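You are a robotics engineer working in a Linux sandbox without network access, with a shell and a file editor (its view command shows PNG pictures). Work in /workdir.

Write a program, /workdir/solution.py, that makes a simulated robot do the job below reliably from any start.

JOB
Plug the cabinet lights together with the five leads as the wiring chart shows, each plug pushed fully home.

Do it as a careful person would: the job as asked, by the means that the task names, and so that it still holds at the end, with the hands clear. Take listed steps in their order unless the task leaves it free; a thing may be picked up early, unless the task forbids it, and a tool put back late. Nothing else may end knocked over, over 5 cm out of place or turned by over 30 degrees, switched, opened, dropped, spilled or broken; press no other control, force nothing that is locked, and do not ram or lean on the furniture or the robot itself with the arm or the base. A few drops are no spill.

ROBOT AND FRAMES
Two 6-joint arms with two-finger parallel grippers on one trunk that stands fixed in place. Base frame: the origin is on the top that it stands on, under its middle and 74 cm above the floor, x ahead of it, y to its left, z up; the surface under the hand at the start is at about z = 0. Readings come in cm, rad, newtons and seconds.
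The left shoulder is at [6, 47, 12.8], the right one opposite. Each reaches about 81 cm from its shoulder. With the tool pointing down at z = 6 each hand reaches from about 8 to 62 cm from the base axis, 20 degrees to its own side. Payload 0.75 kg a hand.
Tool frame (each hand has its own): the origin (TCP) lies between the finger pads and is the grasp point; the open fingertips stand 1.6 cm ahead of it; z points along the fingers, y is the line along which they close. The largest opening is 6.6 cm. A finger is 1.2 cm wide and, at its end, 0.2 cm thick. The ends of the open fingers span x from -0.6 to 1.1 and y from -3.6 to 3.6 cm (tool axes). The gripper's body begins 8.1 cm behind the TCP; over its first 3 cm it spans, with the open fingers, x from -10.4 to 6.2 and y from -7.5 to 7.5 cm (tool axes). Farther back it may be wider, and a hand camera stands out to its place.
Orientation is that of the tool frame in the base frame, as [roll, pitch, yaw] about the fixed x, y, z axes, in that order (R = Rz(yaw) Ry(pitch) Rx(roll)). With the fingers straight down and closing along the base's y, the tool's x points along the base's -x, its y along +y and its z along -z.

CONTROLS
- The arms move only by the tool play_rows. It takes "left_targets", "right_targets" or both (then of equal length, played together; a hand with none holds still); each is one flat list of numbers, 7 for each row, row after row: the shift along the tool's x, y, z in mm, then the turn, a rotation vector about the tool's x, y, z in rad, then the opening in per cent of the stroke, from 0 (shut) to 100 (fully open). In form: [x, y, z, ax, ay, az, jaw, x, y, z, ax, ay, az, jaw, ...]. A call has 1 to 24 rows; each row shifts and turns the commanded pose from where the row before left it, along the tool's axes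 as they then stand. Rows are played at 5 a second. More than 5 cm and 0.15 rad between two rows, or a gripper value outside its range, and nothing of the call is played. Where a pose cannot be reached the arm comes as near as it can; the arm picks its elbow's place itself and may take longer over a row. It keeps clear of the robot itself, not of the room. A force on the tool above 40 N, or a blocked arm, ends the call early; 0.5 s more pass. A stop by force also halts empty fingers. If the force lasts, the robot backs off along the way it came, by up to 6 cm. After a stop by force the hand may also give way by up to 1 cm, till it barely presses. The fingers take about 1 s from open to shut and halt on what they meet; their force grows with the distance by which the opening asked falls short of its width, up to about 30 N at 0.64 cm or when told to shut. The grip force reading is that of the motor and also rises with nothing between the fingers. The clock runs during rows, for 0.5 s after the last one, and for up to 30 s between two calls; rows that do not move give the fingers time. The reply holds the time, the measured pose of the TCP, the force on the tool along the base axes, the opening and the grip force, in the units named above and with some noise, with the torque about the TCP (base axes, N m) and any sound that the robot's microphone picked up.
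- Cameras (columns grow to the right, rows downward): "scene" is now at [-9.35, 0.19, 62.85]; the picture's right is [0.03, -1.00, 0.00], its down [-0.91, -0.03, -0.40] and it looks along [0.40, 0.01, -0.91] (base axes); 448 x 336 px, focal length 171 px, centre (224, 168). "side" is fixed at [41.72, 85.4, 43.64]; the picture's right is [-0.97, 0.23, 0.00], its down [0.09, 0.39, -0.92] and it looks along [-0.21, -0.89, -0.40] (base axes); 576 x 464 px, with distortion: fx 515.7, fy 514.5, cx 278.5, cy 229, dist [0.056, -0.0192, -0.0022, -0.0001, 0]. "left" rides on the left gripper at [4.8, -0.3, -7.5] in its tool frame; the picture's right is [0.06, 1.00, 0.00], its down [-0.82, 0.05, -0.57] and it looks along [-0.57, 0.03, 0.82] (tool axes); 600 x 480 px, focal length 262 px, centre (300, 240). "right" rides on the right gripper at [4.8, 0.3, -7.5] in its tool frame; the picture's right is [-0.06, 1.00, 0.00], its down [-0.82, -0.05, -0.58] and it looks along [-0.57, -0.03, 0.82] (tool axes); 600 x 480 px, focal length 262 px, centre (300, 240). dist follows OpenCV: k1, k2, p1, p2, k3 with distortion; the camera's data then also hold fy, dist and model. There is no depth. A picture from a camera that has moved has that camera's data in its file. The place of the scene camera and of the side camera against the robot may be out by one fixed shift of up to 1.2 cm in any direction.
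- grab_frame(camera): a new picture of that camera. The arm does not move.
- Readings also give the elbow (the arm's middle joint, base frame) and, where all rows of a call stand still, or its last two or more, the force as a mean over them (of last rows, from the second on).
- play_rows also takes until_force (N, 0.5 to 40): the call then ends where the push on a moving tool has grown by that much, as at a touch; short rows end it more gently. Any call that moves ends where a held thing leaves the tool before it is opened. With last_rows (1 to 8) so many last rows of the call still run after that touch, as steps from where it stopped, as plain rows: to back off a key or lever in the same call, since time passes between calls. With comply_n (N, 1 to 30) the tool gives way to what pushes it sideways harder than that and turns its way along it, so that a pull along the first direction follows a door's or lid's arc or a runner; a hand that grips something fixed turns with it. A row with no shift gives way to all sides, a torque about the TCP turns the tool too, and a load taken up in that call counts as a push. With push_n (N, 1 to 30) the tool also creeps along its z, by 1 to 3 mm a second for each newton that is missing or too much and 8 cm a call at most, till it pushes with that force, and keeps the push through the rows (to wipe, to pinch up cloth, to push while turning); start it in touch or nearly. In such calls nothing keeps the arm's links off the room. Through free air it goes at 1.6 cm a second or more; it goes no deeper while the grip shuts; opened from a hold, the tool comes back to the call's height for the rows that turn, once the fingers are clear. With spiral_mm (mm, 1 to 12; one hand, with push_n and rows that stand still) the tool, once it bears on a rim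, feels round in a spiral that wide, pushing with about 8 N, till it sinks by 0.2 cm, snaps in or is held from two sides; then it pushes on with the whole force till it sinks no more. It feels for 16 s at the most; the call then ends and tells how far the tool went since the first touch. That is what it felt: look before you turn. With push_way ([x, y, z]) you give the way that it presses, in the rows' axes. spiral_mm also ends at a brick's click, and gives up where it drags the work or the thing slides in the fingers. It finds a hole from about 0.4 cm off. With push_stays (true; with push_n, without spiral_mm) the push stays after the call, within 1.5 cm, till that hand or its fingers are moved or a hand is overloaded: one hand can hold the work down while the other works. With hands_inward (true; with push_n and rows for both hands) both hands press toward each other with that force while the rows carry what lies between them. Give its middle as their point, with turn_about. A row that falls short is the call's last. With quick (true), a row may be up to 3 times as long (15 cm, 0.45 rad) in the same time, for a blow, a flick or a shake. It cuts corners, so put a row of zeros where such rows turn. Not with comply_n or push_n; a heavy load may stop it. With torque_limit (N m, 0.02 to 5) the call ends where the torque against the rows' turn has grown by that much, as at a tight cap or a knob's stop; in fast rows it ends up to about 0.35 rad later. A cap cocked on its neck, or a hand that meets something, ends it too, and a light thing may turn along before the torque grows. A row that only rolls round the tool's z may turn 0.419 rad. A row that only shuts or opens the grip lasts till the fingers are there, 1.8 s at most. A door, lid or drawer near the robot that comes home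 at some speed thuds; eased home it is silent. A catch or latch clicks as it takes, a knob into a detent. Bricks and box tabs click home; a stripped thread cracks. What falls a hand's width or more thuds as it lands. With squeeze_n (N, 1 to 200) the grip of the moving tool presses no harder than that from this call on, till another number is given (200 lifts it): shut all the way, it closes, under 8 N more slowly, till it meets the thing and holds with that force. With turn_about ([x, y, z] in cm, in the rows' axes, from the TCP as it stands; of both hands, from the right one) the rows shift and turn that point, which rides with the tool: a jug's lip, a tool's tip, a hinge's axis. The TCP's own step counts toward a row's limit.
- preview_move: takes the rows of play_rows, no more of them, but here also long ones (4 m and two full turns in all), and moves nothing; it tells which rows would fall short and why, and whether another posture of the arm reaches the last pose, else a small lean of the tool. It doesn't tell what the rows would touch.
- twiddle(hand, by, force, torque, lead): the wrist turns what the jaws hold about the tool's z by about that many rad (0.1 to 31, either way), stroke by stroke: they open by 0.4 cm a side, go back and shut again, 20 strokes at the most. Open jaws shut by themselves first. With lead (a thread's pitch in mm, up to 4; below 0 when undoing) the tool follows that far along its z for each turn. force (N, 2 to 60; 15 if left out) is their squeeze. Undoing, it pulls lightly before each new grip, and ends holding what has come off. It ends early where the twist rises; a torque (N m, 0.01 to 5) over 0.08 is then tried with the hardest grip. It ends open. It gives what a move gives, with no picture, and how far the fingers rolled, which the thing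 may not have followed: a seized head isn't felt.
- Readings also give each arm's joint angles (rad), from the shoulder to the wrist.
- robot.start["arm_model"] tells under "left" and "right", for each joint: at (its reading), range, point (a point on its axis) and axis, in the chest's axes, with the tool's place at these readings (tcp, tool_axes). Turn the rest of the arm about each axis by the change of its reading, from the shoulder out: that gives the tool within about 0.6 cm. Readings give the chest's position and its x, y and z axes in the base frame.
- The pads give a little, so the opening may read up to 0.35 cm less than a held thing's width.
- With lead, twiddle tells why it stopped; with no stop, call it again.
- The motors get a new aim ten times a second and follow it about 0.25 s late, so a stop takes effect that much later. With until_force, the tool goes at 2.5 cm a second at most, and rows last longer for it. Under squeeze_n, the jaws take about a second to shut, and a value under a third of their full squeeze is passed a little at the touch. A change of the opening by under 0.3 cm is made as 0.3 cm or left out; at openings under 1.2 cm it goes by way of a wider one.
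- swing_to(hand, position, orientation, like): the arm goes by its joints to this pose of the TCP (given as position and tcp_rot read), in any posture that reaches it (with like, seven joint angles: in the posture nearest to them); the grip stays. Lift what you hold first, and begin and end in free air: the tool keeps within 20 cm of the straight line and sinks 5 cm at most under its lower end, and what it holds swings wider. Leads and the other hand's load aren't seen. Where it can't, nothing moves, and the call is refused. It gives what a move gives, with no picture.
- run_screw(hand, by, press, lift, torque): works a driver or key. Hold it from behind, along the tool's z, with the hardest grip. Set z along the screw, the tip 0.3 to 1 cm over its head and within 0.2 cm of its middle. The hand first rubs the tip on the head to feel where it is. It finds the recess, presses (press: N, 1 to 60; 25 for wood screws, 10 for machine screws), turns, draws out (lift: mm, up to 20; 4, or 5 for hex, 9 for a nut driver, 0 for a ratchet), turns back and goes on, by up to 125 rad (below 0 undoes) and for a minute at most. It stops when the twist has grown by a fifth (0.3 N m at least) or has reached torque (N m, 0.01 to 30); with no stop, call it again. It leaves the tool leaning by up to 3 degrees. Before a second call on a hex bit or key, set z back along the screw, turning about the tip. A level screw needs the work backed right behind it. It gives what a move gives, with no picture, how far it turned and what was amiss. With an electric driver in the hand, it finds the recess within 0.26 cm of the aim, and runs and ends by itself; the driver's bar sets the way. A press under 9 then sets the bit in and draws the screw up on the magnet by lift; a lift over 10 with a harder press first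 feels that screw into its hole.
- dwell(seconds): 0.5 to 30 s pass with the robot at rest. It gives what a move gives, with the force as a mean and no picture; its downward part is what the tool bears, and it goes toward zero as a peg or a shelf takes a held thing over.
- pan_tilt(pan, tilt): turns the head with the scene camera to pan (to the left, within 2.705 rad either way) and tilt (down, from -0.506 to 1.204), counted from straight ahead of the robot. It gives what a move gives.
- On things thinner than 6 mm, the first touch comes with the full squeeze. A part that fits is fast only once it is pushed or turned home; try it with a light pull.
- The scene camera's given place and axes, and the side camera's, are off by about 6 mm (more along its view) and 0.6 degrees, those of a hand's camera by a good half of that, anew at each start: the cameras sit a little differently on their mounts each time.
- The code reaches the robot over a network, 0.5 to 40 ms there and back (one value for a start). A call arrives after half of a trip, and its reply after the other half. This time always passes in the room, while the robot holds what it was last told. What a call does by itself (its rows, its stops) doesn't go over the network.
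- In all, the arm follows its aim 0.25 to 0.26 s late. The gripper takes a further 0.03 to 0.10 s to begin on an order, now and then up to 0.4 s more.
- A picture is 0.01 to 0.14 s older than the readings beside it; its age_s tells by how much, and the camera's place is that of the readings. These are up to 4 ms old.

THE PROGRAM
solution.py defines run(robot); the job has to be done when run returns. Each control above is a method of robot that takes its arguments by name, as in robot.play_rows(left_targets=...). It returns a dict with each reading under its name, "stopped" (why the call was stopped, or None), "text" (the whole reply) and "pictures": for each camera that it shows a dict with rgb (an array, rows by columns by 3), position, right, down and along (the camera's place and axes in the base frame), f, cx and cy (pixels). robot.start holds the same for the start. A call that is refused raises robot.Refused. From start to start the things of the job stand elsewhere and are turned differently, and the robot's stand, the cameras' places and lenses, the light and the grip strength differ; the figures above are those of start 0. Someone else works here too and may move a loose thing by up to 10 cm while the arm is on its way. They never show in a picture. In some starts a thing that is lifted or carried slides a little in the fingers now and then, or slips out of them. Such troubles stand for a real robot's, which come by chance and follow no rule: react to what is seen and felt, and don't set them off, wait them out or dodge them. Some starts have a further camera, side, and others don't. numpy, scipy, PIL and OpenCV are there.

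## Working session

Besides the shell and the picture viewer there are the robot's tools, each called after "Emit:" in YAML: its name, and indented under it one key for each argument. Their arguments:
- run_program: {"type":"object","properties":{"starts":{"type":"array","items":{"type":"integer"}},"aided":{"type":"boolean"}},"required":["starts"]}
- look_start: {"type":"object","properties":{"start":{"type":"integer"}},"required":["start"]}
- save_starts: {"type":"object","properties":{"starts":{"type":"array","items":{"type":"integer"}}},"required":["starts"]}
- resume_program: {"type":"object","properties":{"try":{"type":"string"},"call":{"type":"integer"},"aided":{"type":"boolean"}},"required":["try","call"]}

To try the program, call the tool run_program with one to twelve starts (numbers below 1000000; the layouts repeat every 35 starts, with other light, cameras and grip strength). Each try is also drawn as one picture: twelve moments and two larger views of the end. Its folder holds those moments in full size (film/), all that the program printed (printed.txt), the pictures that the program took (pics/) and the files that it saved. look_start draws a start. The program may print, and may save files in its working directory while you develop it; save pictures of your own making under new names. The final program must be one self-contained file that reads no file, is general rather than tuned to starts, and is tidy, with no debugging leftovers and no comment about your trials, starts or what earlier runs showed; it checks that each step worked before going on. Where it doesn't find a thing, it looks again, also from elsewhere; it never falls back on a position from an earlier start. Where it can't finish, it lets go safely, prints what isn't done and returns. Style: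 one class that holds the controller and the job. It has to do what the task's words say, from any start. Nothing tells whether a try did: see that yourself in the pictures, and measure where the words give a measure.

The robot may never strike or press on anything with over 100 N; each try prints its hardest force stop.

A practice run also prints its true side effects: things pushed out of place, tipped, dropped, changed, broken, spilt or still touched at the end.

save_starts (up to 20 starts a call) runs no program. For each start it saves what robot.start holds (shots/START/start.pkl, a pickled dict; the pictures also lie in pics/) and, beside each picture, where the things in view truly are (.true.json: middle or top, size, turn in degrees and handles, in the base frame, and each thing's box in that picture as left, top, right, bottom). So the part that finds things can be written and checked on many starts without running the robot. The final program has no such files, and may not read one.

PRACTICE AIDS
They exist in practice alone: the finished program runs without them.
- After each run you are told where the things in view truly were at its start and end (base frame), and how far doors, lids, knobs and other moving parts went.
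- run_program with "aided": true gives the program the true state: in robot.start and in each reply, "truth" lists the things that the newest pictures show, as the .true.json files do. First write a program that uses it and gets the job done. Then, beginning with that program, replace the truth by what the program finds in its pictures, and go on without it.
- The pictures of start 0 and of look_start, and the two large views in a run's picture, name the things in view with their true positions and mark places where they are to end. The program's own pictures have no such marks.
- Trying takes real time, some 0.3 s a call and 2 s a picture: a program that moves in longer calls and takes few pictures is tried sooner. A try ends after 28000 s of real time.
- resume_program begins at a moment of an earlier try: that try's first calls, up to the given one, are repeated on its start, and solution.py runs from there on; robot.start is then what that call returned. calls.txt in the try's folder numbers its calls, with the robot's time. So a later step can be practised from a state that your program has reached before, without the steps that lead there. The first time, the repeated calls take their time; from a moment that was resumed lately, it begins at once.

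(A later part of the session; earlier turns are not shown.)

View /workdir/tmp/m1.png

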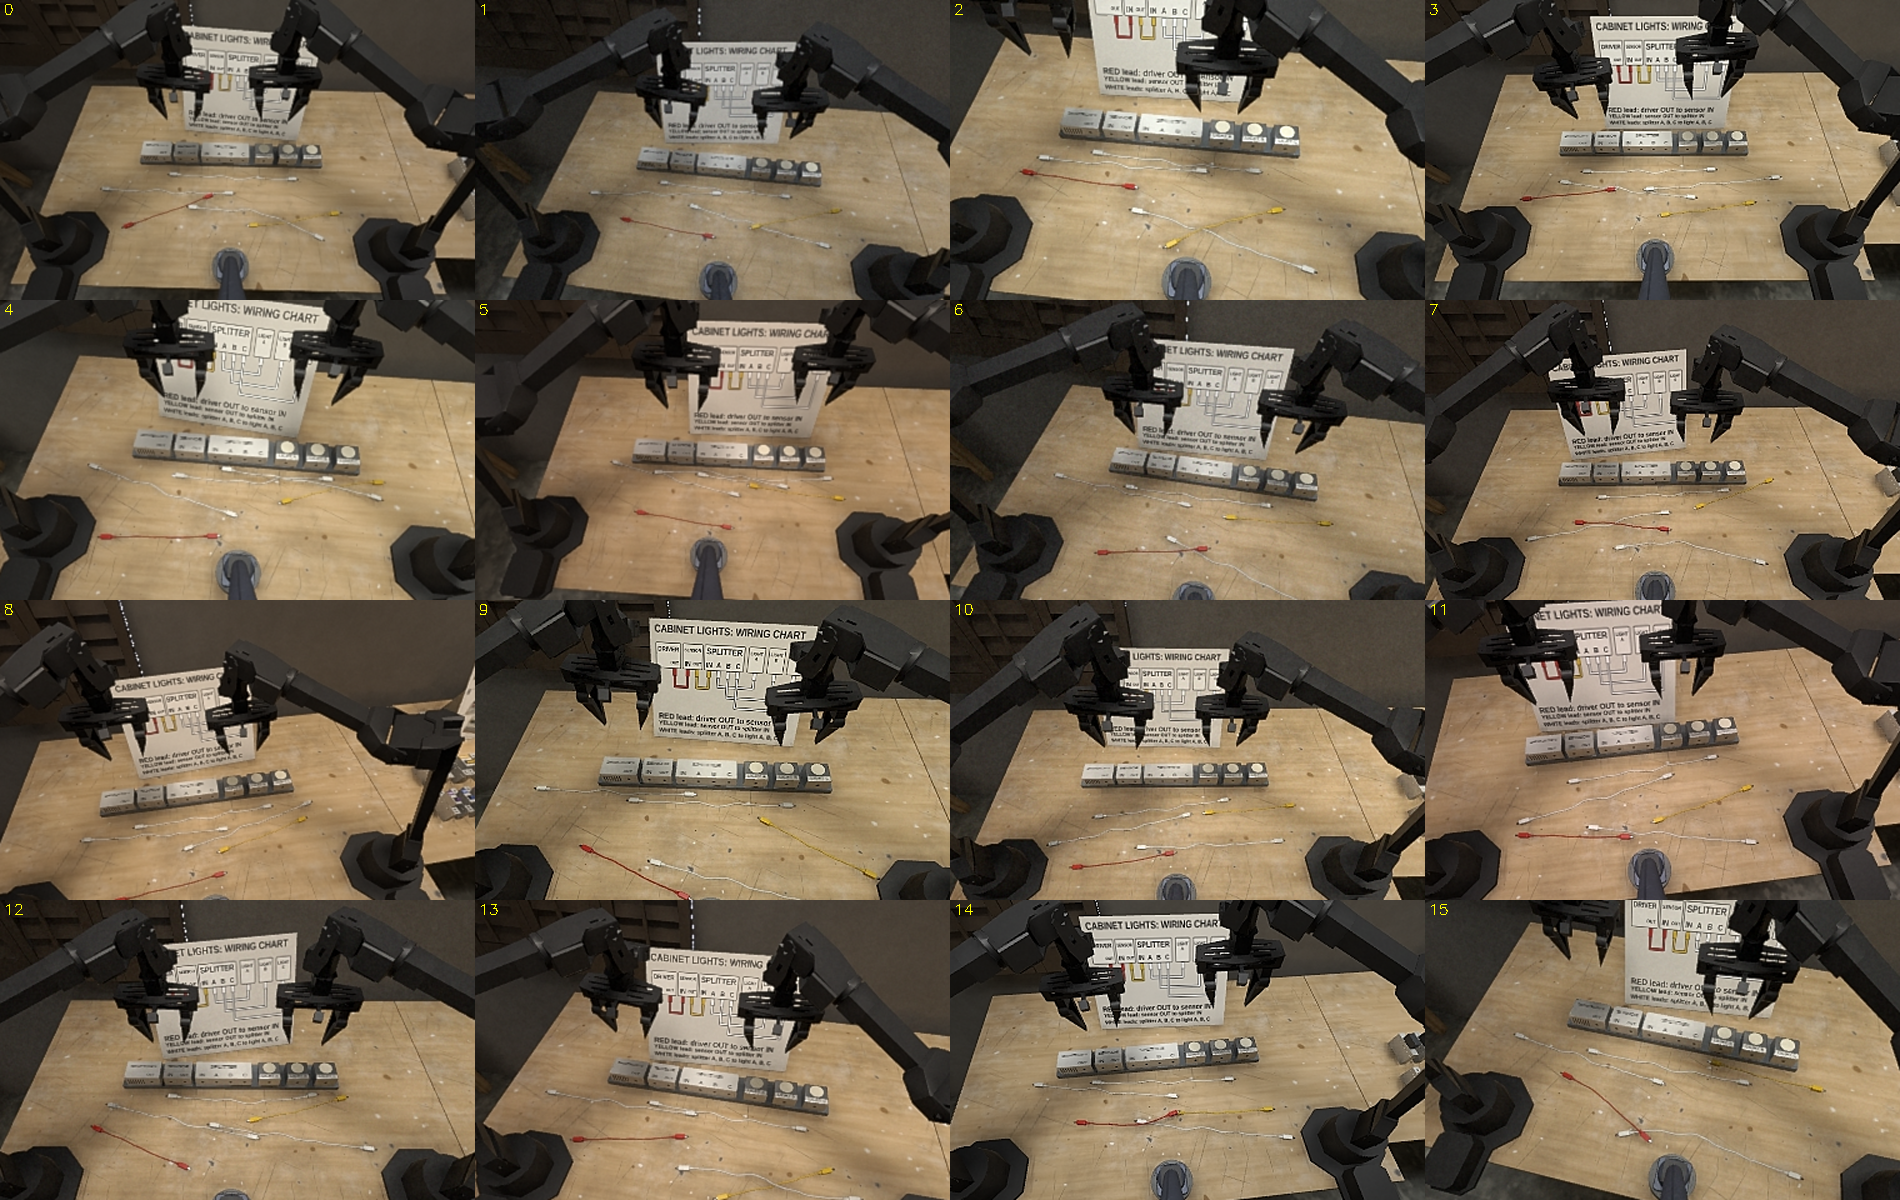

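View /workdir/tmp/m3.png

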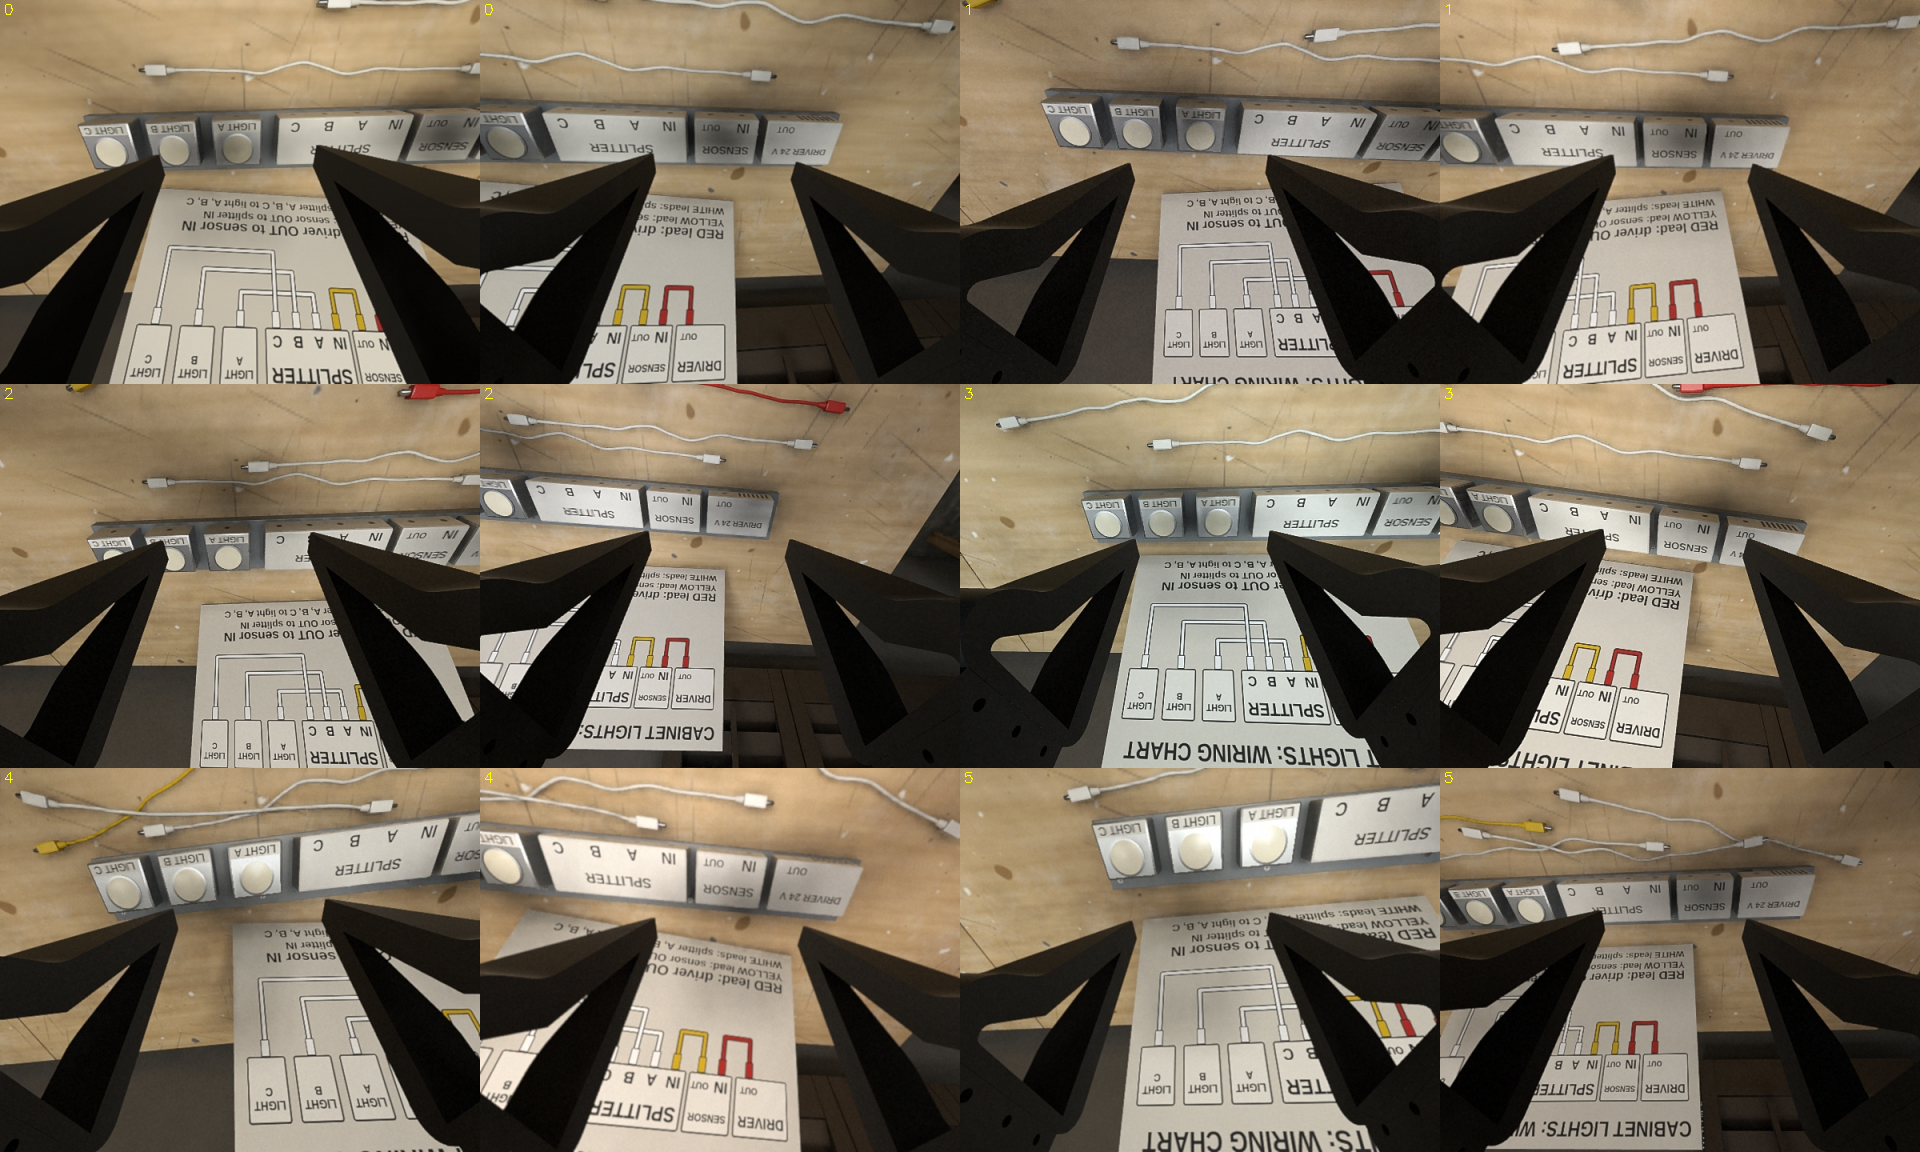

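```bash
cd /workdir; python3 -c "
import json,glob,pickle,numpy as np
for i in range(35):
    t=json.load(open(f'shots/{i}/pics/000_scene.true.json'))['things']
    s=pickle.load(open(f'shots/{i}/start.pkl','rb'))
    print(i, 'sh',s['arm_model']['left']['point'][1], s['chest position'], 'cams',list(s['pictures']), 'f',s['pictures']['scene']['f'],s['pictures']['left']['f'],s['pictures']['right']['f'], s['pictures']['scene']['position'], s['left_position'])
    print('    ',' '.join('%s(%.0f,%.0f,%.1f|%.0f)'%(x['name'][0],x['centre'][0],x['centre'][1],x['centre'][2],x['yaw']) for x in t if 'plug' in x['name']), [ (x['name'],x['centre'][:2]) for x in t if 'plug' not in x['name'] and 'lead' not in x['name']])
"
```

```text
0 sh [6.0, 47.0, 0.0] [-0.01, 0.01, 12.79] cams ['scene', 'right', 'left', 'side'] f 170.9 261.5 261.5 [-9.35  0.19 62.85] [33.07, 12.5, 23.64]
     r(12,31,0.6|-55) r(23,7,0.6|-80) y(13,-7,0.6|-70) y(18,-32,0.6|-75) w(18,12,0.6|-93) w(10,-26,0.6|-118) w(24,41,0.6|-88) w(24,1,0.6|-89) w(31,20,0.6|-88) w(30,-20,0.6|-94) [('wiring chart', [58.2, -3.7])]
1 sh [6.0, 47.0, 0.0] [-0.03, -0.01, 12.81] cams ['scene', 'right', 'left', 'side'] f 174.9 261.5 261.5 [-9.08  0.88 63.1 ] [32.4, 14.17, 23.59]
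     r(15,30,0.6|-84) r(13,4,0.6|-92) y(18,-10,0.9|-26) y(26,-35,0.6|-130) w(22,10,0.6|-95) w(14,-30,0.6|-102) w(23,43,0.6|-81) w(28,3,0.6|-88) w(30,21,0.6|-88) w(29,-19,0.6|-93) [('wiring chart', [59.6, 4.6])]
2 sh [6.0, 47.0, 0.0] [-0.0, -0.0, 12.8] cams ['scene', 'right', 'left', 'side'] f 224.5 261.5 261.5 [-9.54  0.61 62.72] [32.02, 27.0, 29.55]
     r(23,42,0.6|-82) r(22,16,0.6|-90) y(8,4,0.6|-56) y(19,-20,0.6|150) w(16,13,0.6|-90) w(6,-26,0.6|-104) w(28,39,0.6|-87) w(28,-1,0.6|-94) w(31,26,0.6|-89) w(29,-14,0.6|-95) [('wiring chart', [61.0, 8.9])]
3 sh [6.0, 47.0, 0.0] [0.01, -0.02, 12.79] cams ['scene', 'right', 'left', 'side'] f 176.9 261.5 261.5 [-9.740e+00 -6.000e-02  6.257e+01] [31.51, 16.09, 23.66]
     r(19,40,0.6|-72) r(22,14,0.6|-81) y(13,-3,0.6|-75) y(17,-29,0.6|-81) w(22,2,0.6|-79) w(26,-38,0.6|-88) w(24,29,0.6|-95) w(19,-11,0.6|-102) w(28,22,0.6|-86) w(29,-18,0.6|-92) [('wiring chart', [55.7, -3.5])]
4 sh [6.0, 47.0, 0.0] [-0.0, -0.0, 12.81] cams ['scene', 'right', 'left', 'side'] f 206.3 261.5 261.5 [-9.56  0.59 62.71] [31.89, 15.21, 23.67]
     r(6,33,0.6|-73) r(9,7,0.6|-82) y(20,-11,0.6|-58) y(28,-36,0.6|-73) w(28,5,0.6|177) w(23,-35,0.6|-18) w(26,42,0.6|-102) w(15,3,0.6|-110) w(25,18,0.6|-87) w(28,-22,0.6|-81) [('wiring chart', [52.6, 5.6])]
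5 sh [6.0, 47.0, 0.0] [0.0, 0.0, 12.81] cams ['scene', 'right', 'left', 'side'] f 173.8 261.5 261.5 [-9.77  0.39 62.55] [27.98, 7.32, 27.5]
     r(12,21,0.6|-85) r(9,-5,0.6|-94) y(23,-13,0.6|-95) y(20,-39,0.6|-92) w(26,4,0.6|-86) w(27,-37,0.6|-92) w(29,32,0.6|-102) w(20,-7,0.6|-104) w(26,17,1.0|175) w(24,-22,0.6|-103) [('wiring chart', [52.6, -12.0])]
6 sh [6.0, 47.0, 0.0] [-0.0, 0.02, 12.8] cams ['scene', 'right', 'left', 'side'] f 197.0 261.5 261.5 [-8.73  1.26 63.45] [31.64, 15.81, 23.62]
     r(9,25,0.6|-75) r(14,-0,0.6|-77) y(25,-7,0.6|-77) y(28,-33,0.6|-84) w(16,8,0.6|38) w(4,-30,0.6|-113) w(30,46,0.6|-92) w(27,6,0.6|-99) w(30,24,0.6|-86) w(30,-16,0.6|-92) [('wiring chart', [56.6, 5.0])]
7 sh [6.0, 47.0, 0.0] [-0.0, 0.01, 12.79] cams ['scene', 'right', 'left', 'side'] f 180.0 261.5 261.5 [-8.6  -0.1  63.46] [33.05, 12.53, 25.76]
     r(21,23,0.6|-91) r(18,-3,0.6|-107) y(26,-14,0.6|-61) y(36,-39,0.6|-68) w(13,10,0.6|-86) w(8,-29,0.6|-107) w(16,36,0.6|-75) w(24,-3,0.6|-81) w(30,17,0.6|-84) w(32,-23,0.6|-89) [('wiring chart', [58.3, 9.9])]
8 sh [6.0, 47.0, 0.0] [-0.01, -0.01, 12.79] cams ['scene', 'right', 'left', 'side'] f 184.4 261.5 261.5 [-8.27 -1.22 63.87] [32.29, 14.45, 27.88]
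     r(8,24,0.6|-73) r(11,-2,0.6|-82) y(18,-4,0.6|-70) y(24,-30,0.6|-76) w(20,5,0.6|-71) w(29,-34,0.6|-80) w(27,35,0.6|-91) w(24,-5,0.6|-98) w(29,20,0.6|-85) w(30,-20,0.6|-91) [('wiring chart', [59.5, 0.4])]
9 sh [6.0, 47.0, 0.0] [0.02, 0.01, 12.8] cams ['scene', 'right', 'left', 'side'] f 225.0 261.5 261.5 [-8.46  0.42 63.6 ] [31.01, 16.99, 27.27]
     r(16,30,0.6|-101) r(6,6,0.6|-110) y(25,-13,0.6|-112) y(13,-36,0.6|-118) w(13,13,0.6|-97) w(5,-26,0.6|-106) w(33,47,0.6|-87) w(32,7,0.6|-95) w(30,21,0.6|-87) w(30,-19,0.6|-92) [('wiring chart', [61.9, -2.3])]
10 sh [6.0, 47.0, 0.0] [-0.01, -0.0, 12.8] cams ['scene', 'right', 'left', 'side'] f 180.0 261.5 261.5 [-8.690e+00 -5.000e-02  6.339e+01] [26.69, 11.17, 29.02]
     r(8,28,0.6|-65) r(12,2,0.6|-73) y(25,-10,0.6|-78) y(27,-36,0.6|-84) w(13,10,0.6|-79) w(15,-30,0.6|-87) w(15,36,0.6|-74) w(24,-3,0.6|-81) w(24,24,0.6|-79) w(29,-16,0.6|-85) [('wiring chart', [62.6, 4.5])]
11 sh [6.0, 47.0, 0.0] [0.02, 0.0, 12.79] cams ['scene', 'right', 'left', 'side'] f 199.5 261.5 261.5 [-9.55 -0.78 62.74] [32.12, 14.88, 26.37]
     r(13,31,0.6|-87) r(10,5,0.6|-95) y(13,-4,0.6|-69) y(19,-29,0.6|-75) w(13,13,0.6|-97) w(4,-26,0.6|-106) w(17,31,0.6|-74) w(26,-8,0.6|-82) w(28,18,0.6|-83) w(30,-22,0.6|-88) [('wiring chart', [55.5, 7.3])]
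12 sh [6.0, 47.0, 0.0] [0.01, -0.01, 12.8] cams ['scene', 'right', 'left', 'side'] f 207.0 261.5 261.5 [-8.47  0.14 63.58] [32.59, 13.64, 23.61]
     r(21,36,0.6|-101) r(11,12,0.6|-110) y(24,-6,0.6|-67) y(31,-31,0.6|-72) w(22,5,0.6|-95) w(16,-35,0.6|-103) w(29,34,0.6|-100) w(19,-5,0.6|-109) w(32,17,0.6|-90) w(32,-23,0.6|-87) [('wiring chart', [58.8, 2.7])]
13 sh [6.0, 47.0, 0.0] [0.01, 0.01, 12.79] cams ['scene', 'right', 'left', 'side'] f 216.1 261.5 261.5 [-8.28  1.31 63.87] [33.81, 24.67, 23.72]
     r(16,38,0.6|-67) r(21,12,0.6|-76) y(8,-1,0.6|-56) y(18,-25,0.6|-62) w(13,9,0.6|-101) w(13,-30,0.6|-81) w(28,51,0.6|-87) w(29,11,0.6|-94) w(30,22,0.6|-88) w(29,-18,0.6|-94) [('wiring chart', [56.8, 7.3])]
14 sh [6.0, 47.0, 0.0] [-0.0, -0.01, 12.79] cams ['scene', 'right', 'left', 'side'] f 191.5 261.5 261.5 [-9.09 -0.76 63.08] [32.77, 13.18, 23.62]
     r(19,24,0.6|-72) r(19,-2,1.8|-101) y(19,-3,0.6|-23) y(18,-29,0.6|-93) w(17,7,0.6|42) w(9,-32,0.6|-106) w(33,37,0.6|-98) w(25,-2,0.6|-106) w(32,20,0.6|-91) w(29,-20,0.6|-97) [('wiring chart', [62.0, -2.1])]
15 sh [6.0, 47.0, 0.0] [-0.02, -0.01, 12.8] cams ['scene', 'right', 'left', 'side'] f 220.3 261.5 261.5 [-9.67  1.46 62.74] [35.83, 26.66, 23.79]
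     r(20,31,0.6|-29) r(8,8,0.8|157) y(32,-5,0.6|-86) y(31,-31,0.6|-93) w(8,13,0.6|114) w(7,-26,0.6|-112) w(28,48,0.6|-94) w(23,8,0.6|-102) w(28,27,0.6|-87) w(28,-13,0.6|-93) [('wiring chart', [58.3, 3.7])]
16 sh [6.0, 47.0, 0.0] [0.01, 0.02, 12.81] cams ['scene', 'right', 'left', 'side'] f 192.3 261.5 261.5 [-8.4   0.33 63.66] [28.48, 4.71, 25.85]
     r(16,34,0.6|-62) r(23,9,0.6|-71) y(16,-7,0.6|-74) y(20,-33,0.6|-81) w(18,5,0.7|-108) w(6,-33,0.6|-124) w(9,28,0.6|-71) w(20,-11,0.6|-93) w(30,22,0.6|-90) w(28,-18,0.6|-96) [('wiring chart', [60.9, -12.2])]
17 sh [6.0, 47.0, 0.0] [0.02, -0.0, 12.81] cams ['scene', 'right', 'left', 'side'] f 228.6 261.5 261.5 [-8.71  0.17 63.37] [31.56, 15.99, 23.69]
     r(16,25,0.6|-94) r(9,-0,0.6|-103) y(26,-13,0.6|-85) y(28,-39,0.6|-81) w(18,9,0.6|-83) w(19,-31,0.6|-92) w(35,46,0.6|-100) w(28,6,0.6|142) w(28,20,0.7|-85) w(28,-20,0.6|-76) [('wiring chart', [60.9, 0.4])]
18 sh [6.0, 47.0, 0.0] [-0.01, -0.02, 12.79] cams ['scene', 'right', 'left', 'side'] f 210.5 261.5 261.5 [-8.76  0.22 63.33] [30.47, 17.93, 23.71]
     r(23,38,0.6|-90) r(18,12,0.6|-98) y(16,-3,0.6|-79) y(19,-29,0.6|-84) w(21,3,0.6|-60) w(27,-37,0.6|-95) w(19,29,0.6|-98) w(12,-10,0.6|-103) w(29,23,0.6|-105) w(23,-17,0.7|-101) [('wiring chart', [60.0, -5.2])]
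19 sh [6.0, 47.0, 0.0] [-0.01, 0.01, 12.82] cams ['scene', 'right', 'left', 'side'] f 204.2 261.5 261.5 [-8.63  0.1  63.43] [33.15, 12.25, 26.46]
     r(10,33,0.6|-64) r(17,7,0.6|-73) y(18,-1,0.6|-105) y(8,-25,0.6|-113) w(20,5,0.6|-95) w(12,-34,0.6|-106) w(25,32,0.6|-89) w(23,-8,0.6|-97) w(29,28,0.6|-90) w(27,-12,0.6|-96) [('wiring chart', [57.2, 4.3])]
20 sh [6.0, 47.0, 0.0] [-0.02, -0.0, 12.8] cams ['scene', 'right', 'left', 'side'] f 177.1 261.5 261.5 [-8.35  1.92 63.93] [28.83, 20.6, 31.87]
     r(21,36,0.6|-114) r(10,12,0.6|-117) y(28,-6,0.6|-72) y(32,-32,0.6|-77) w(23,15,0.6|-99) w(13,-24,0.6|-108) w(16,38,0.6|-87) w(15,-2,0.6|-97) w(32,22,0.6|-88) w(33,-18,0.6|-80) [('wiring chart', [59.2, -4.7])]
21 sh [6.0, 47.0, 0.0] [-0.01, 0.0, 12.81] cams ['scene', 'right', 'left', 'side'] f 217.8 261.5 261.5 [-8.09  0.47 63.97] [31.9, 15.2, 23.63]
     r(19,35,0.6|-128) r(10,11,0.6|-95) y(26,-7,0.6|-70) y(33,-32,0.6|-78) w(20,1,0.6|-81) w(22,-39,0.6|-90) w(10,28,0.6|-71) w(16,-12,0.6|-61) w(24,15,0.6|-75) w(32,-24,0.6|-80) [('wiring chart', [61.1, 1.8])]
22 sh [6.0, 47.0, 0.0] [-0.01, -0.02, 12.8] cams ['scene', 'right', 'left', 'side'] f 203.7 261.5 261.5 [-9.58  0.11 62.68] [31.96, 15.07, 25.97]
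     r(17,38,0.6|-80) r(17,12,0.6|-88) y(28,-11,0.6|-73) y(32,-37,0.6|-79) w(14,7,0.6|-79) w(18,-33,0.6|-88) w(31,47,0.6|-96) w(25,7,0.6|-104) w(29,19,0.6|-84) w(31,-21,0.6|-90) [('wiring chart', [59.9, -1.1])]
23 sh [6.0, 47.0, 0.0] [0.0, 0.0, 12.8] cams ['scene', 'right', 'left', 'side'] f 216.9 261.5 261.5 [-8.61 -0.21 63.46] [26.27, 12.26, 28.85]
     r(17,38,0.6|-86) r(14,12,0.6|-94) y(27,-12,0.6|-75) y(30,-38,0.6|-82) w(18,8,0.6|-89) w(15,-32,0.6|-98) w(23,39,0.6|-84) w(25,-1,0.6|-92) w(32,17,0.6|-90) w(30,-23,0.6|-96) [('wiring chart', [57.9, -8.2])]
24 sh [6.0, 47.0, 0.0] [-0.01, 0.01, 12.81] cams ['scene', 'right', 'left', 'side'] f 227.7 261.5 261.5 [-9.25  0.52 62.94] [31.16, 16.77, 26.66]
     r(13,26,0.6|-79) r(13,-0,0.6|-88) y(16,-18,0.6|-53) y(30,-39,0.6|-58) w(27,11,0.6|-88) w(25,-29,0.6|135) w(33,45,0.6|-89) w(32,5,0.6|-96) w(29,25,0.6|-84) w(31,-16,0.6|-90) [('wiring chart', [59.3, 1.0])]
25 sh [6.0, 47.0, 0.0] [-0.01, 0.0, 12.81] cams ['scene', 'right', 'left', 'side'] f 220.6 261.5 261.5 [-9.49 -1.56 62.88] [27.62, 8.66, 28.66]
     r(21,15,0.7|-126) r(6,-6,0.6|111) y(32,-12,0.6|-85) y(31,-38,0.6|-91) w(16,-7,0.6|-73) w(24,-46,0.6|-81) w(15,26,0.6|-83) w(19,-14,0.6|-89) w(28,26,0.6|-88) w(28,-14,0.6|-94) [('wiring chart', [61.7, -10.6])]
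26 sh [6.0, 47.0, 0.0] [-0.02, -0.01, 12.8] cams ['scene', 'right', 'left', 'side'] f 228.9 261.5 261.5 [-8.13 -0.23 63.91] [31.69, 15.72, 25.74]
     r(10,31,0.6|-65) r(16,6,0.6|-74) y(26,-10,0.6|-79) y(27,-36,0.6|-85) w(24,8,0.6|-95) w(16,-32,0.6|-104) w(24,30,0.6|-94) w(19,-10,0.6|-102) w(28,31,0.6|-86) w(29,-9,0.6|-91) [('wiring chart', [58.2, 7.4])]
27 sh [6.0, 47.0, 0.0] [-0.0, 0.0, 12.8] cams ['scene', 'right', 'left', 'side'] f 232.8 261.5 261.5 [-8.460e+00  1.000e-02  6.359e+01] [32.62, 13.63, 23.56]
     r(12,28,0.6|-83) r(10,2,0.6|-92) y(16,-7,0.6|-66) y(24,-32,0.6|-72) w(22,-0,0.6|-77) w(28,-40,0.6|-85) w(31,39,0.6|-92) w(27,-1,0.6|-100) w(31,18,0.6|-90) w(29,-22,0.6|-96) [('wiring chart', [58.2, 0.6])]
28 sh [6.0, 47.0, 0.0] [0.01, -0.01, 12.81] cams ['scene', 'right', 'left', 'side'] f 183.3 261.5 261.5 [-9.39 -0.34 62.82] [37.68, 30.26, 26.8]
     r(17,29,0.6|-94) r(10,4,0.6|-103) y(26,-5,0.6|-83) y(26,-31,0.6|-89) w(19,4,0.6|-93) w(14,-35,0.6|-102) w(36,46,0.6|-103) w(24,8,0.6|88) w(22,20,0.6|-59) w(29,-18,0.6|-86) [('wiring chart', [61.0, 17.7])]
29 sh [6.0, 47.0, 0.0] [0.01, -0.01, 12.8] cams ['scene', 'right', 'left', 'side'] f 167.0 261.5 261.5 [-8.34  0.49 63.72] [33.91, 9.77, 25.54]
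     r(20,19,0.6|-100) r(10,-5,0.6|-112) y(18,-6,0.6|-67) y(26,-31,0.6|-73) w(14,8,0.6|-83) w(18,-32,0.6|-90) w(31,26,0.6|-98) w(24,-13,0.6|-105) w(30,10,0.6|-84) w(32,-30,0.6|-90) [('wiring chart', [60.7, -12.9])]
30 sh [6.0, 47.0, 0.0] [-0.02, 0.0, 12.82] cams ['scene', 'right', 'left', 'side'] f 221.1 261.5 261.5 [-8.11  0.33 63.94] [32.98, 12.61, 23.6]
     r(13,34,0.6|-80) r(12,8,0.6|-89) y(19,-9,0.6|-58) y(30,-33,0.6|-66) w(20,10,0.6|-85) w(15,-29,0.6|-99) w(18,42,0.6|-79) w(24,3,0.6|-87) w(28,27,0.6|-87) w(28,-14,0.6|-93) [('wiring chart', [56.8, -9.1])]
31 sh [6.0, 47.0, 0.0] [-0.0, 0.02, 12.8] cams ['scene', 'right', 'left', 'side'] f 228.9 261.5 261.5 [-8.48  0.4  63.59] [32.26, 14.33, 23.64]
     r(15,35,0.6|-88) r(11,9,0.6|-97) y(26,-9,0.6|-117) y(17,-34,0.6|92) w(21,1,0.6|-78) w(23,-39,0.6|-92) w(35,47,0.6|-95) w(26,8,0.7|-114) w(29,26,0.6|-83) w(28,-14,0.6|-93) [('wiring chart', [57.8, 10.3])]
32 sh [6.0, 47.0, 0.0] [-0.01, 0.0, 12.8] cams ['scene', 'right', 'left', 'side'] f 228.3 261.5 261.5 [-8.28  0.51 63.78] [30.65, 17.7, 23.71]
     r(3,25,0.6|-55) r(14,1,0.6|-64) y(24,-11,0.6|-76) y(27,-37,0.6|-82) w(21,8,0.6|-93) w(16,-32,0.6|-101) w(28,40,0.6|-90) w(26,0,0.6|-97) w(29,13,0.6|-84) w(31,-27,0.6|-89) [('wiring chart', [58.7, -4.4])]
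33 sh [6.0, 47.0, 0.0] [0.01, 0.0, 12.79] cams ['scene', 'right', 'left', 'side'] f 215.5 261.5 261.5 [-8.66 -0.73 63.44] [30.58, 17.74, 23.7]
     r(22,33,0.6|-102) r(11,9,0.6|-111) y(15,-7,0.6|-30) y(25,-31,0.6|-67) w(22,-2,0.6|-73) w(22,-41,0.6|-96) w(29,32,0.6|-84) w(28,-9,0.6|-99) w(33,22,0.6|-111) w(22,-16,0.6|-107) [('wiring chart', [59.6, 8.5])]
34 sh [6.0, 47.0, 0.0] [-0.01, 0.02, 12.82] cams ['scene', 'right', 'left', 'side'] f 220.7 261.5 261.5 [-8.73  0.49 63.37] [29.56, 19.57, 30.42]
     r(27,44,0.6|-78) r(27,17,0.6|-87) y(25,-1,0.7|-95) y(23,-27,0.6|-158) w(12,7,0.6|-93) w(7,-33,0.6|-102) w(24,34,0.6|-104) w(12,-5,0.6|-111) w(23,22,0.6|-85) w(24,-18,0.6|-88) [('wiring chart', [54.5, 3.2])]
```

View /workdir/tmp/m2.png

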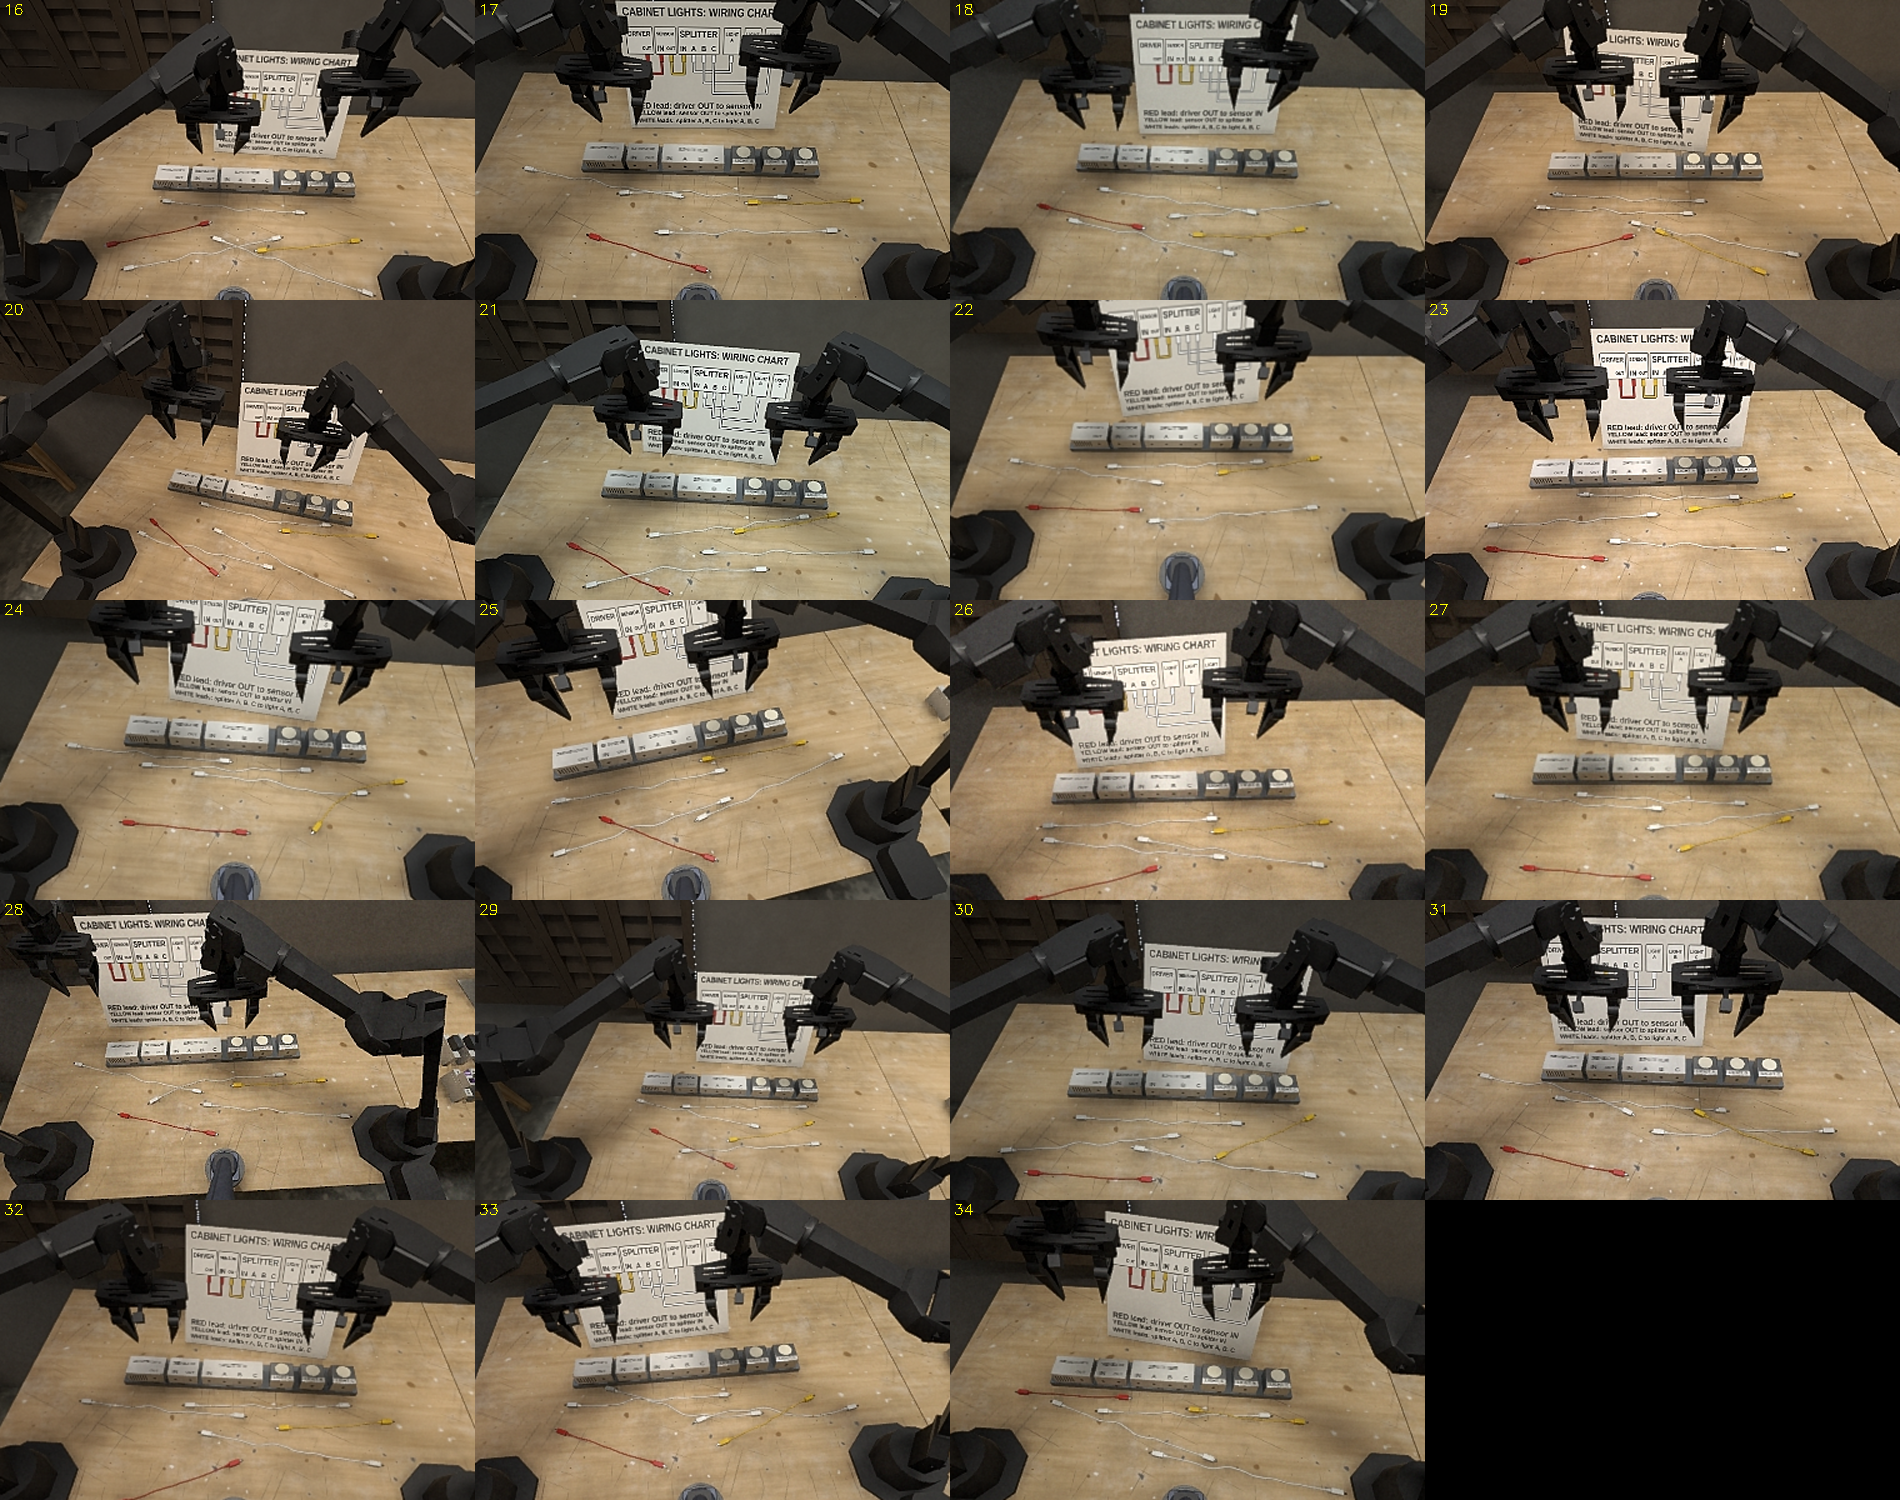

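```bash
cd /workdir; cat > tools/base0.py <<'E'
import numpy as np, pickle, time
from scipy.spatial.transform import Rotation as Rot
np.set_printoptions(precision=2, suppress=True, linewidth=200)
def rpy(v): return Rot.from_euler('xyz', v).as_matrix()
DOWN=np.diag([-1.,1.,-1.])
def down(yaw=0., pitch=0.):
    return Rot.from_euler('z',yaw).as_matrix() @ Rot.from_euler('y',pitch).as_matrix() @ DOWN
class X:
    def __init__(s, robot):
        s.r=robot; s.last=robot.start; s.log=[]
        s.cmd={h:s.pose(h) for h in ('left','right')}
        s.jaw={'left':100,'right':100}
    def pose(s,h): return np.array(s.last[h+'_position'],float), rpy(s.last[h+'_tcp_rot'])
    def take(s,rep,tag=''):
        if 'left_position' in rep: s.last=rep
        s.log.append((tag,rep)); return rep
    def rows(s,h,p,R,jaw=None,step=3.,n=None,hold=0):
        p0,R0=s.cmd[h]; p=np.array(p,float)
        rv=Rot.from_matrix(R0.T@R).as_rotvec()
        n=n or max(1,int(np.ceil(max(np.linalg.norm(p-p0)/step,np.linalg.norm(rv)/0.14))))
        if jaw is not None: s.jaw[h]=jaw
        out=[];Rk=R0
        for k in range(n):
            out.append(list(Rk.T@(p-p0)/n*10)+list(rv/n)+[s.jaw[h]])
            Rk=Rk@Rot.from_rotvec(rv/n).as_matrix()
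        out+=[[0,0,0,0,0,0,s.jaw[h]]]*hold
        s.cmd[h]=(p,R)
        return out
    def go(s,h,p,R=None,jaw=None,step=3.,n=None,hold=0,tag='',**kw):
        if R is None: R=s.cmd[h][1]
        rows=s.rows(h,p,R,jaw,step,n,hold)
        for i in range(0,len(rows),24):
            rep=s.take(s.r.play_rows(**{h+'_targets':[float(v) for r in rows[i:i+24] for v in r]},**kw),tag)
        s.show(h,tag); return rep
    def show(s,h,tag=''):
        p,R=s.pose(h); c,Rc=s.cmd[h]
        print(tag,'t%.1f'%s.last['time'],h,'p',p,'err',p-c,'rot',np.degrees(Rot.from_matrix(R@Rc.T).as_rotvec()),'F',s.last[h+'_contact_force'],'w',s.last[h+'_width'],s.last[h+'_grasp_force'],s.last['stopped'],list(s.last.get('pictures',{})))
    def pic(s,cam,tag=''):
        rep=s.r.grab_frame(camera=cam); s.take(rep,'pic '+cam+' '+tag); return rep['pictures'][cam]
    def save(s): pickle.dump(s.log,open('log.pkl','wb'))
E
cat tools/base0.py > solution.py; cat >> solution.py <<'E'
def run(robot):
    x=X(robot)
    print([a for a in dir(robot) if not a.startswith('_')])
    print(robot.start.get('truth'))
    h='right'
    for k in range(2): r=x.go(h,x.cmd[h][0],n=3,tag='still')
    print(r['text']); print(r.keys())
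    x.go('left',[20,35,24],down(0),tag='park')
    x.go(h,[28,-10,12],down(0),tag='a'); r=x.pic(h); print(x.log[-1][1]['text'], x.log[-1][1].keys())
    x.go(h,[31,-10,5],down(0),tag='b'); x.pic(h)
    x.go(h,[33,-10,3],down(0),jaw=18,hold=3,tag='c'); x.pic(h); x.pic('side')
    x.go(h,[33,-10,3],down(0),jaw=0,hold=3,tag='d'); x.pic(h)
    x.go(h,[29.7,-20.3,8],down(0),jaw=100,tag='e'); x.pic(h)
    x.go(h,[29.7,-20.3,8],down(-np.pi/2),tag='e'); x.pic(h)
    x.go(h,[29.7,-20.3,3.5],jaw=50,hold=3,tag='e'); x.pic(h); x.pic('side'); x.pic('scene')
    x.save()
E
```

```text
(no output)
```

Emit:
run_program:
  starts: [0]
  aided: true

```text
start 0: the program ran to its end; ended at 17 s after 20 calls; force stops 0; side effects: none; picture: runs/004_start0/film.png
truly, at the start (base frame, cm): red lead middle [17.3, 19.4, 0.3]; red plug middle [12.0, 31.3, 0.6], turned -55.0 degrees; red plug middle [22.7, 7.4, 0.6], turned -80.0 degrees; yellow lead middle [15.0, -19.7, 0.3]; yellow plug middle [13.0, -6.8, 0.6], turned -70.0 degrees; yellow plug middle [17.5, -32.5, 0.6], turned -75.0 degrees; white lead middle [16.2, -7.6, 0.3]; white plug middle [18.5, 12.2, 0.6], turned -93.0 degrees; white plug middle [9.6, -26.2, 0.6], turned -118.0 degrees; white lead middle [24.1, 21.1, 0.2]; white plug middle [24.4, 41.1, 0.6], turned -88.0 degrees; white plug middle [23.8, 1.0, 0.6], turned -89.0 degrees; white lead middle [30.2, -0.2, 0.2]; white plug middle [30.6, 19.9, 0.6], turned -88.0 degrees; white plug middle [29.7, -20.3, 0.6], turned -94.0 degrees; wiring chart middle [58.2, -3.7, 13.3], turned -96.0 degrees
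truly, at the end (base frame, cm): red lead middle [17.3, 19.4, 0.3]; red plug middle [12.0, 31.3, 0.6], turned -55.0 degrees; red plug middle [22.7, 7.4, 0.6], turned -80.0 degrees; yellow lead middle [15.0, -19.7, 0.3]; yellow plug middle [13.0, -6.8, 0.6], turned -70.0 degrees; yellow plug middle [17.5, -32.5, 0.6], turned -75.0 degrees; white lead middle [16.2, -7.6, 0.3]; white plug middle [18.5, 12.2, 0.6], turned -93.0 degrees; white plug middle [9.6, -26.2, 0.6], turned -118.0 degrees; white lead middle [24.1, 21.1, 0.2]; white plug middle [24.4, 41.1, 0.6], turned -88.0 degrees; white plug middle [23.8, 1.0, 0.6], turned -89.0 degrees; white lead middle [30.2, -0.2, 0.2]; white plug middle [30.6, 19.9, 0.6], turned -88.0 degrees; white plug middle [29.7, -20.3, 0.6], turned -94.0 degrees; wiring chart middle [58.2, -3.7, 13.3], turned -96.0 degrees
[ 0.03 -0.01  0.01] rot [-0.11 -0.12  0.  ] F [-0.9, -1.4, -0.8] w 6.61 0.1 None []
time: 2.3
left_position: [33.11, 12.51, 23.63]
left_tcp_rot: [3.124, -0.01, 3.138]
left_contact_force: [1.1, -0.5, 1.0]
left_mean force: [0.77, -0.74, 0.72]
left_wrist_torque: [-0.02, 0.05, -0.04]
left_width: 6.61
left_grasp_force: 0.0
left_joint angles: [0.906, 0.298, 0.0, 1.141, -0.002, 1.721, 0.901]
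left_elbow: [15.03, 35.61, 39.69]
right_position: [33.86, -9.71, 23.54]
right_tcp_rot: [-3.124, -0.012, -3.133]
right_contact_force: [-0.9, -1.4, -0.8]
right_mean force: [-0.42, -0.82, -0.61]
right_wrist_torque: [0.03, 0.01, 0.0]
right_width: 6.61
right_grasp_force: 0.1
right_joint angles: [0.93, 0.414, 0.0, 0.969, 0.0, 1.78, 0.92]
right_elbow: [16.47, -32.99, 37.89]
right joints allow a turn about the tool's z of: [2.094, -3.84]
chest position: [-0.01, 0.01, 12.79]
chest axes: [[1.0, 0.0, 0.0], [0.0, 1.0, 0.0], [0.0, 0.0, 1.0]]
head pan, tilt: [0.028, 1.155]
dict_keys(['stopped', 'text', 'time', 'left_position', 'left_tcp_rot', 'left_contact_force', 'left_mean force', 'left_wrist_torque', 'left_width', 'left_grasp_force', 'left_joint angles', 'left_elbow', 'right_position', 'right_tcp_rot', 'right_contact_force', 'right_mean force', 'right_wrist_torque', 'right_width', 'right_grasp_force', 'right_joint angles', 'right_elbow', "right joints allow a turn about the tool's z of", 'chest position', 'chest axes', 'head pan, tilt', 'truth', 'pictures'])
park t4.7 left p [20.15 34.78 24.09] err [ 0.15 -0.22  0.09] rot [-0.49 -0.63  0.03] F [1.2, -2.9, 2.1] w 6.61 0.1 None []
a t6.2 right p [28.26 -9.92 11.64] err [ 0.26  0.08 -0.36] rot [-0.61  0.23  0.32] F [4.5, 6.1, -0.1] w 6.61 0.1 None []
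taken dict_keys(['stopped', 'text', 'taken', 'truth', 'pictures'])
b t7.4 right p [31.07 -9.78  5.83] err [0.07 0.22 0.83] rot [ 0.49 -0.52  0.09] F [0.2, 0.6, 1.9] w 6.61 0.1 None []
c t8.8 right p [ 32.84 -10.15   3.34] err [-0.16 -0.15  0.34] rot [-0.09  0.   -0.09] F [-3.4, -3.7, 0.3] w 1.18 0.1 None []
d t10.4 right p [ 32.92 -10.16   3.31] err [-0.08 -0.16  0.31] rot [-0.21 -0.11  0.02] F [-3.3, -6.1, 0.0] w 0.0 23.9 None []
e t11.8 right p [ 29.87 -19.99   7.89] err [ 0.17  0.31 -0.11] rot [0.03 0.   0.21] F [3.6, 4.7, -0.2] w 6.61 0.0 None []
e t14.8 right p [ 29.69 -20.24   7.89] err [-0.01  0.06 -0.11] rot [-0.23  0.09  0.53] F [2.2, 2.6, -0.7] w 6.61 0.1 None []
e t16.4 right p [ 29.76 -20.11   4.08] err [0.06 0.19 0.58] rot [ 0.69 -0.49  0.07] F [-0.9, -0.4, 1.6] w 3.3 0.1 None []
```

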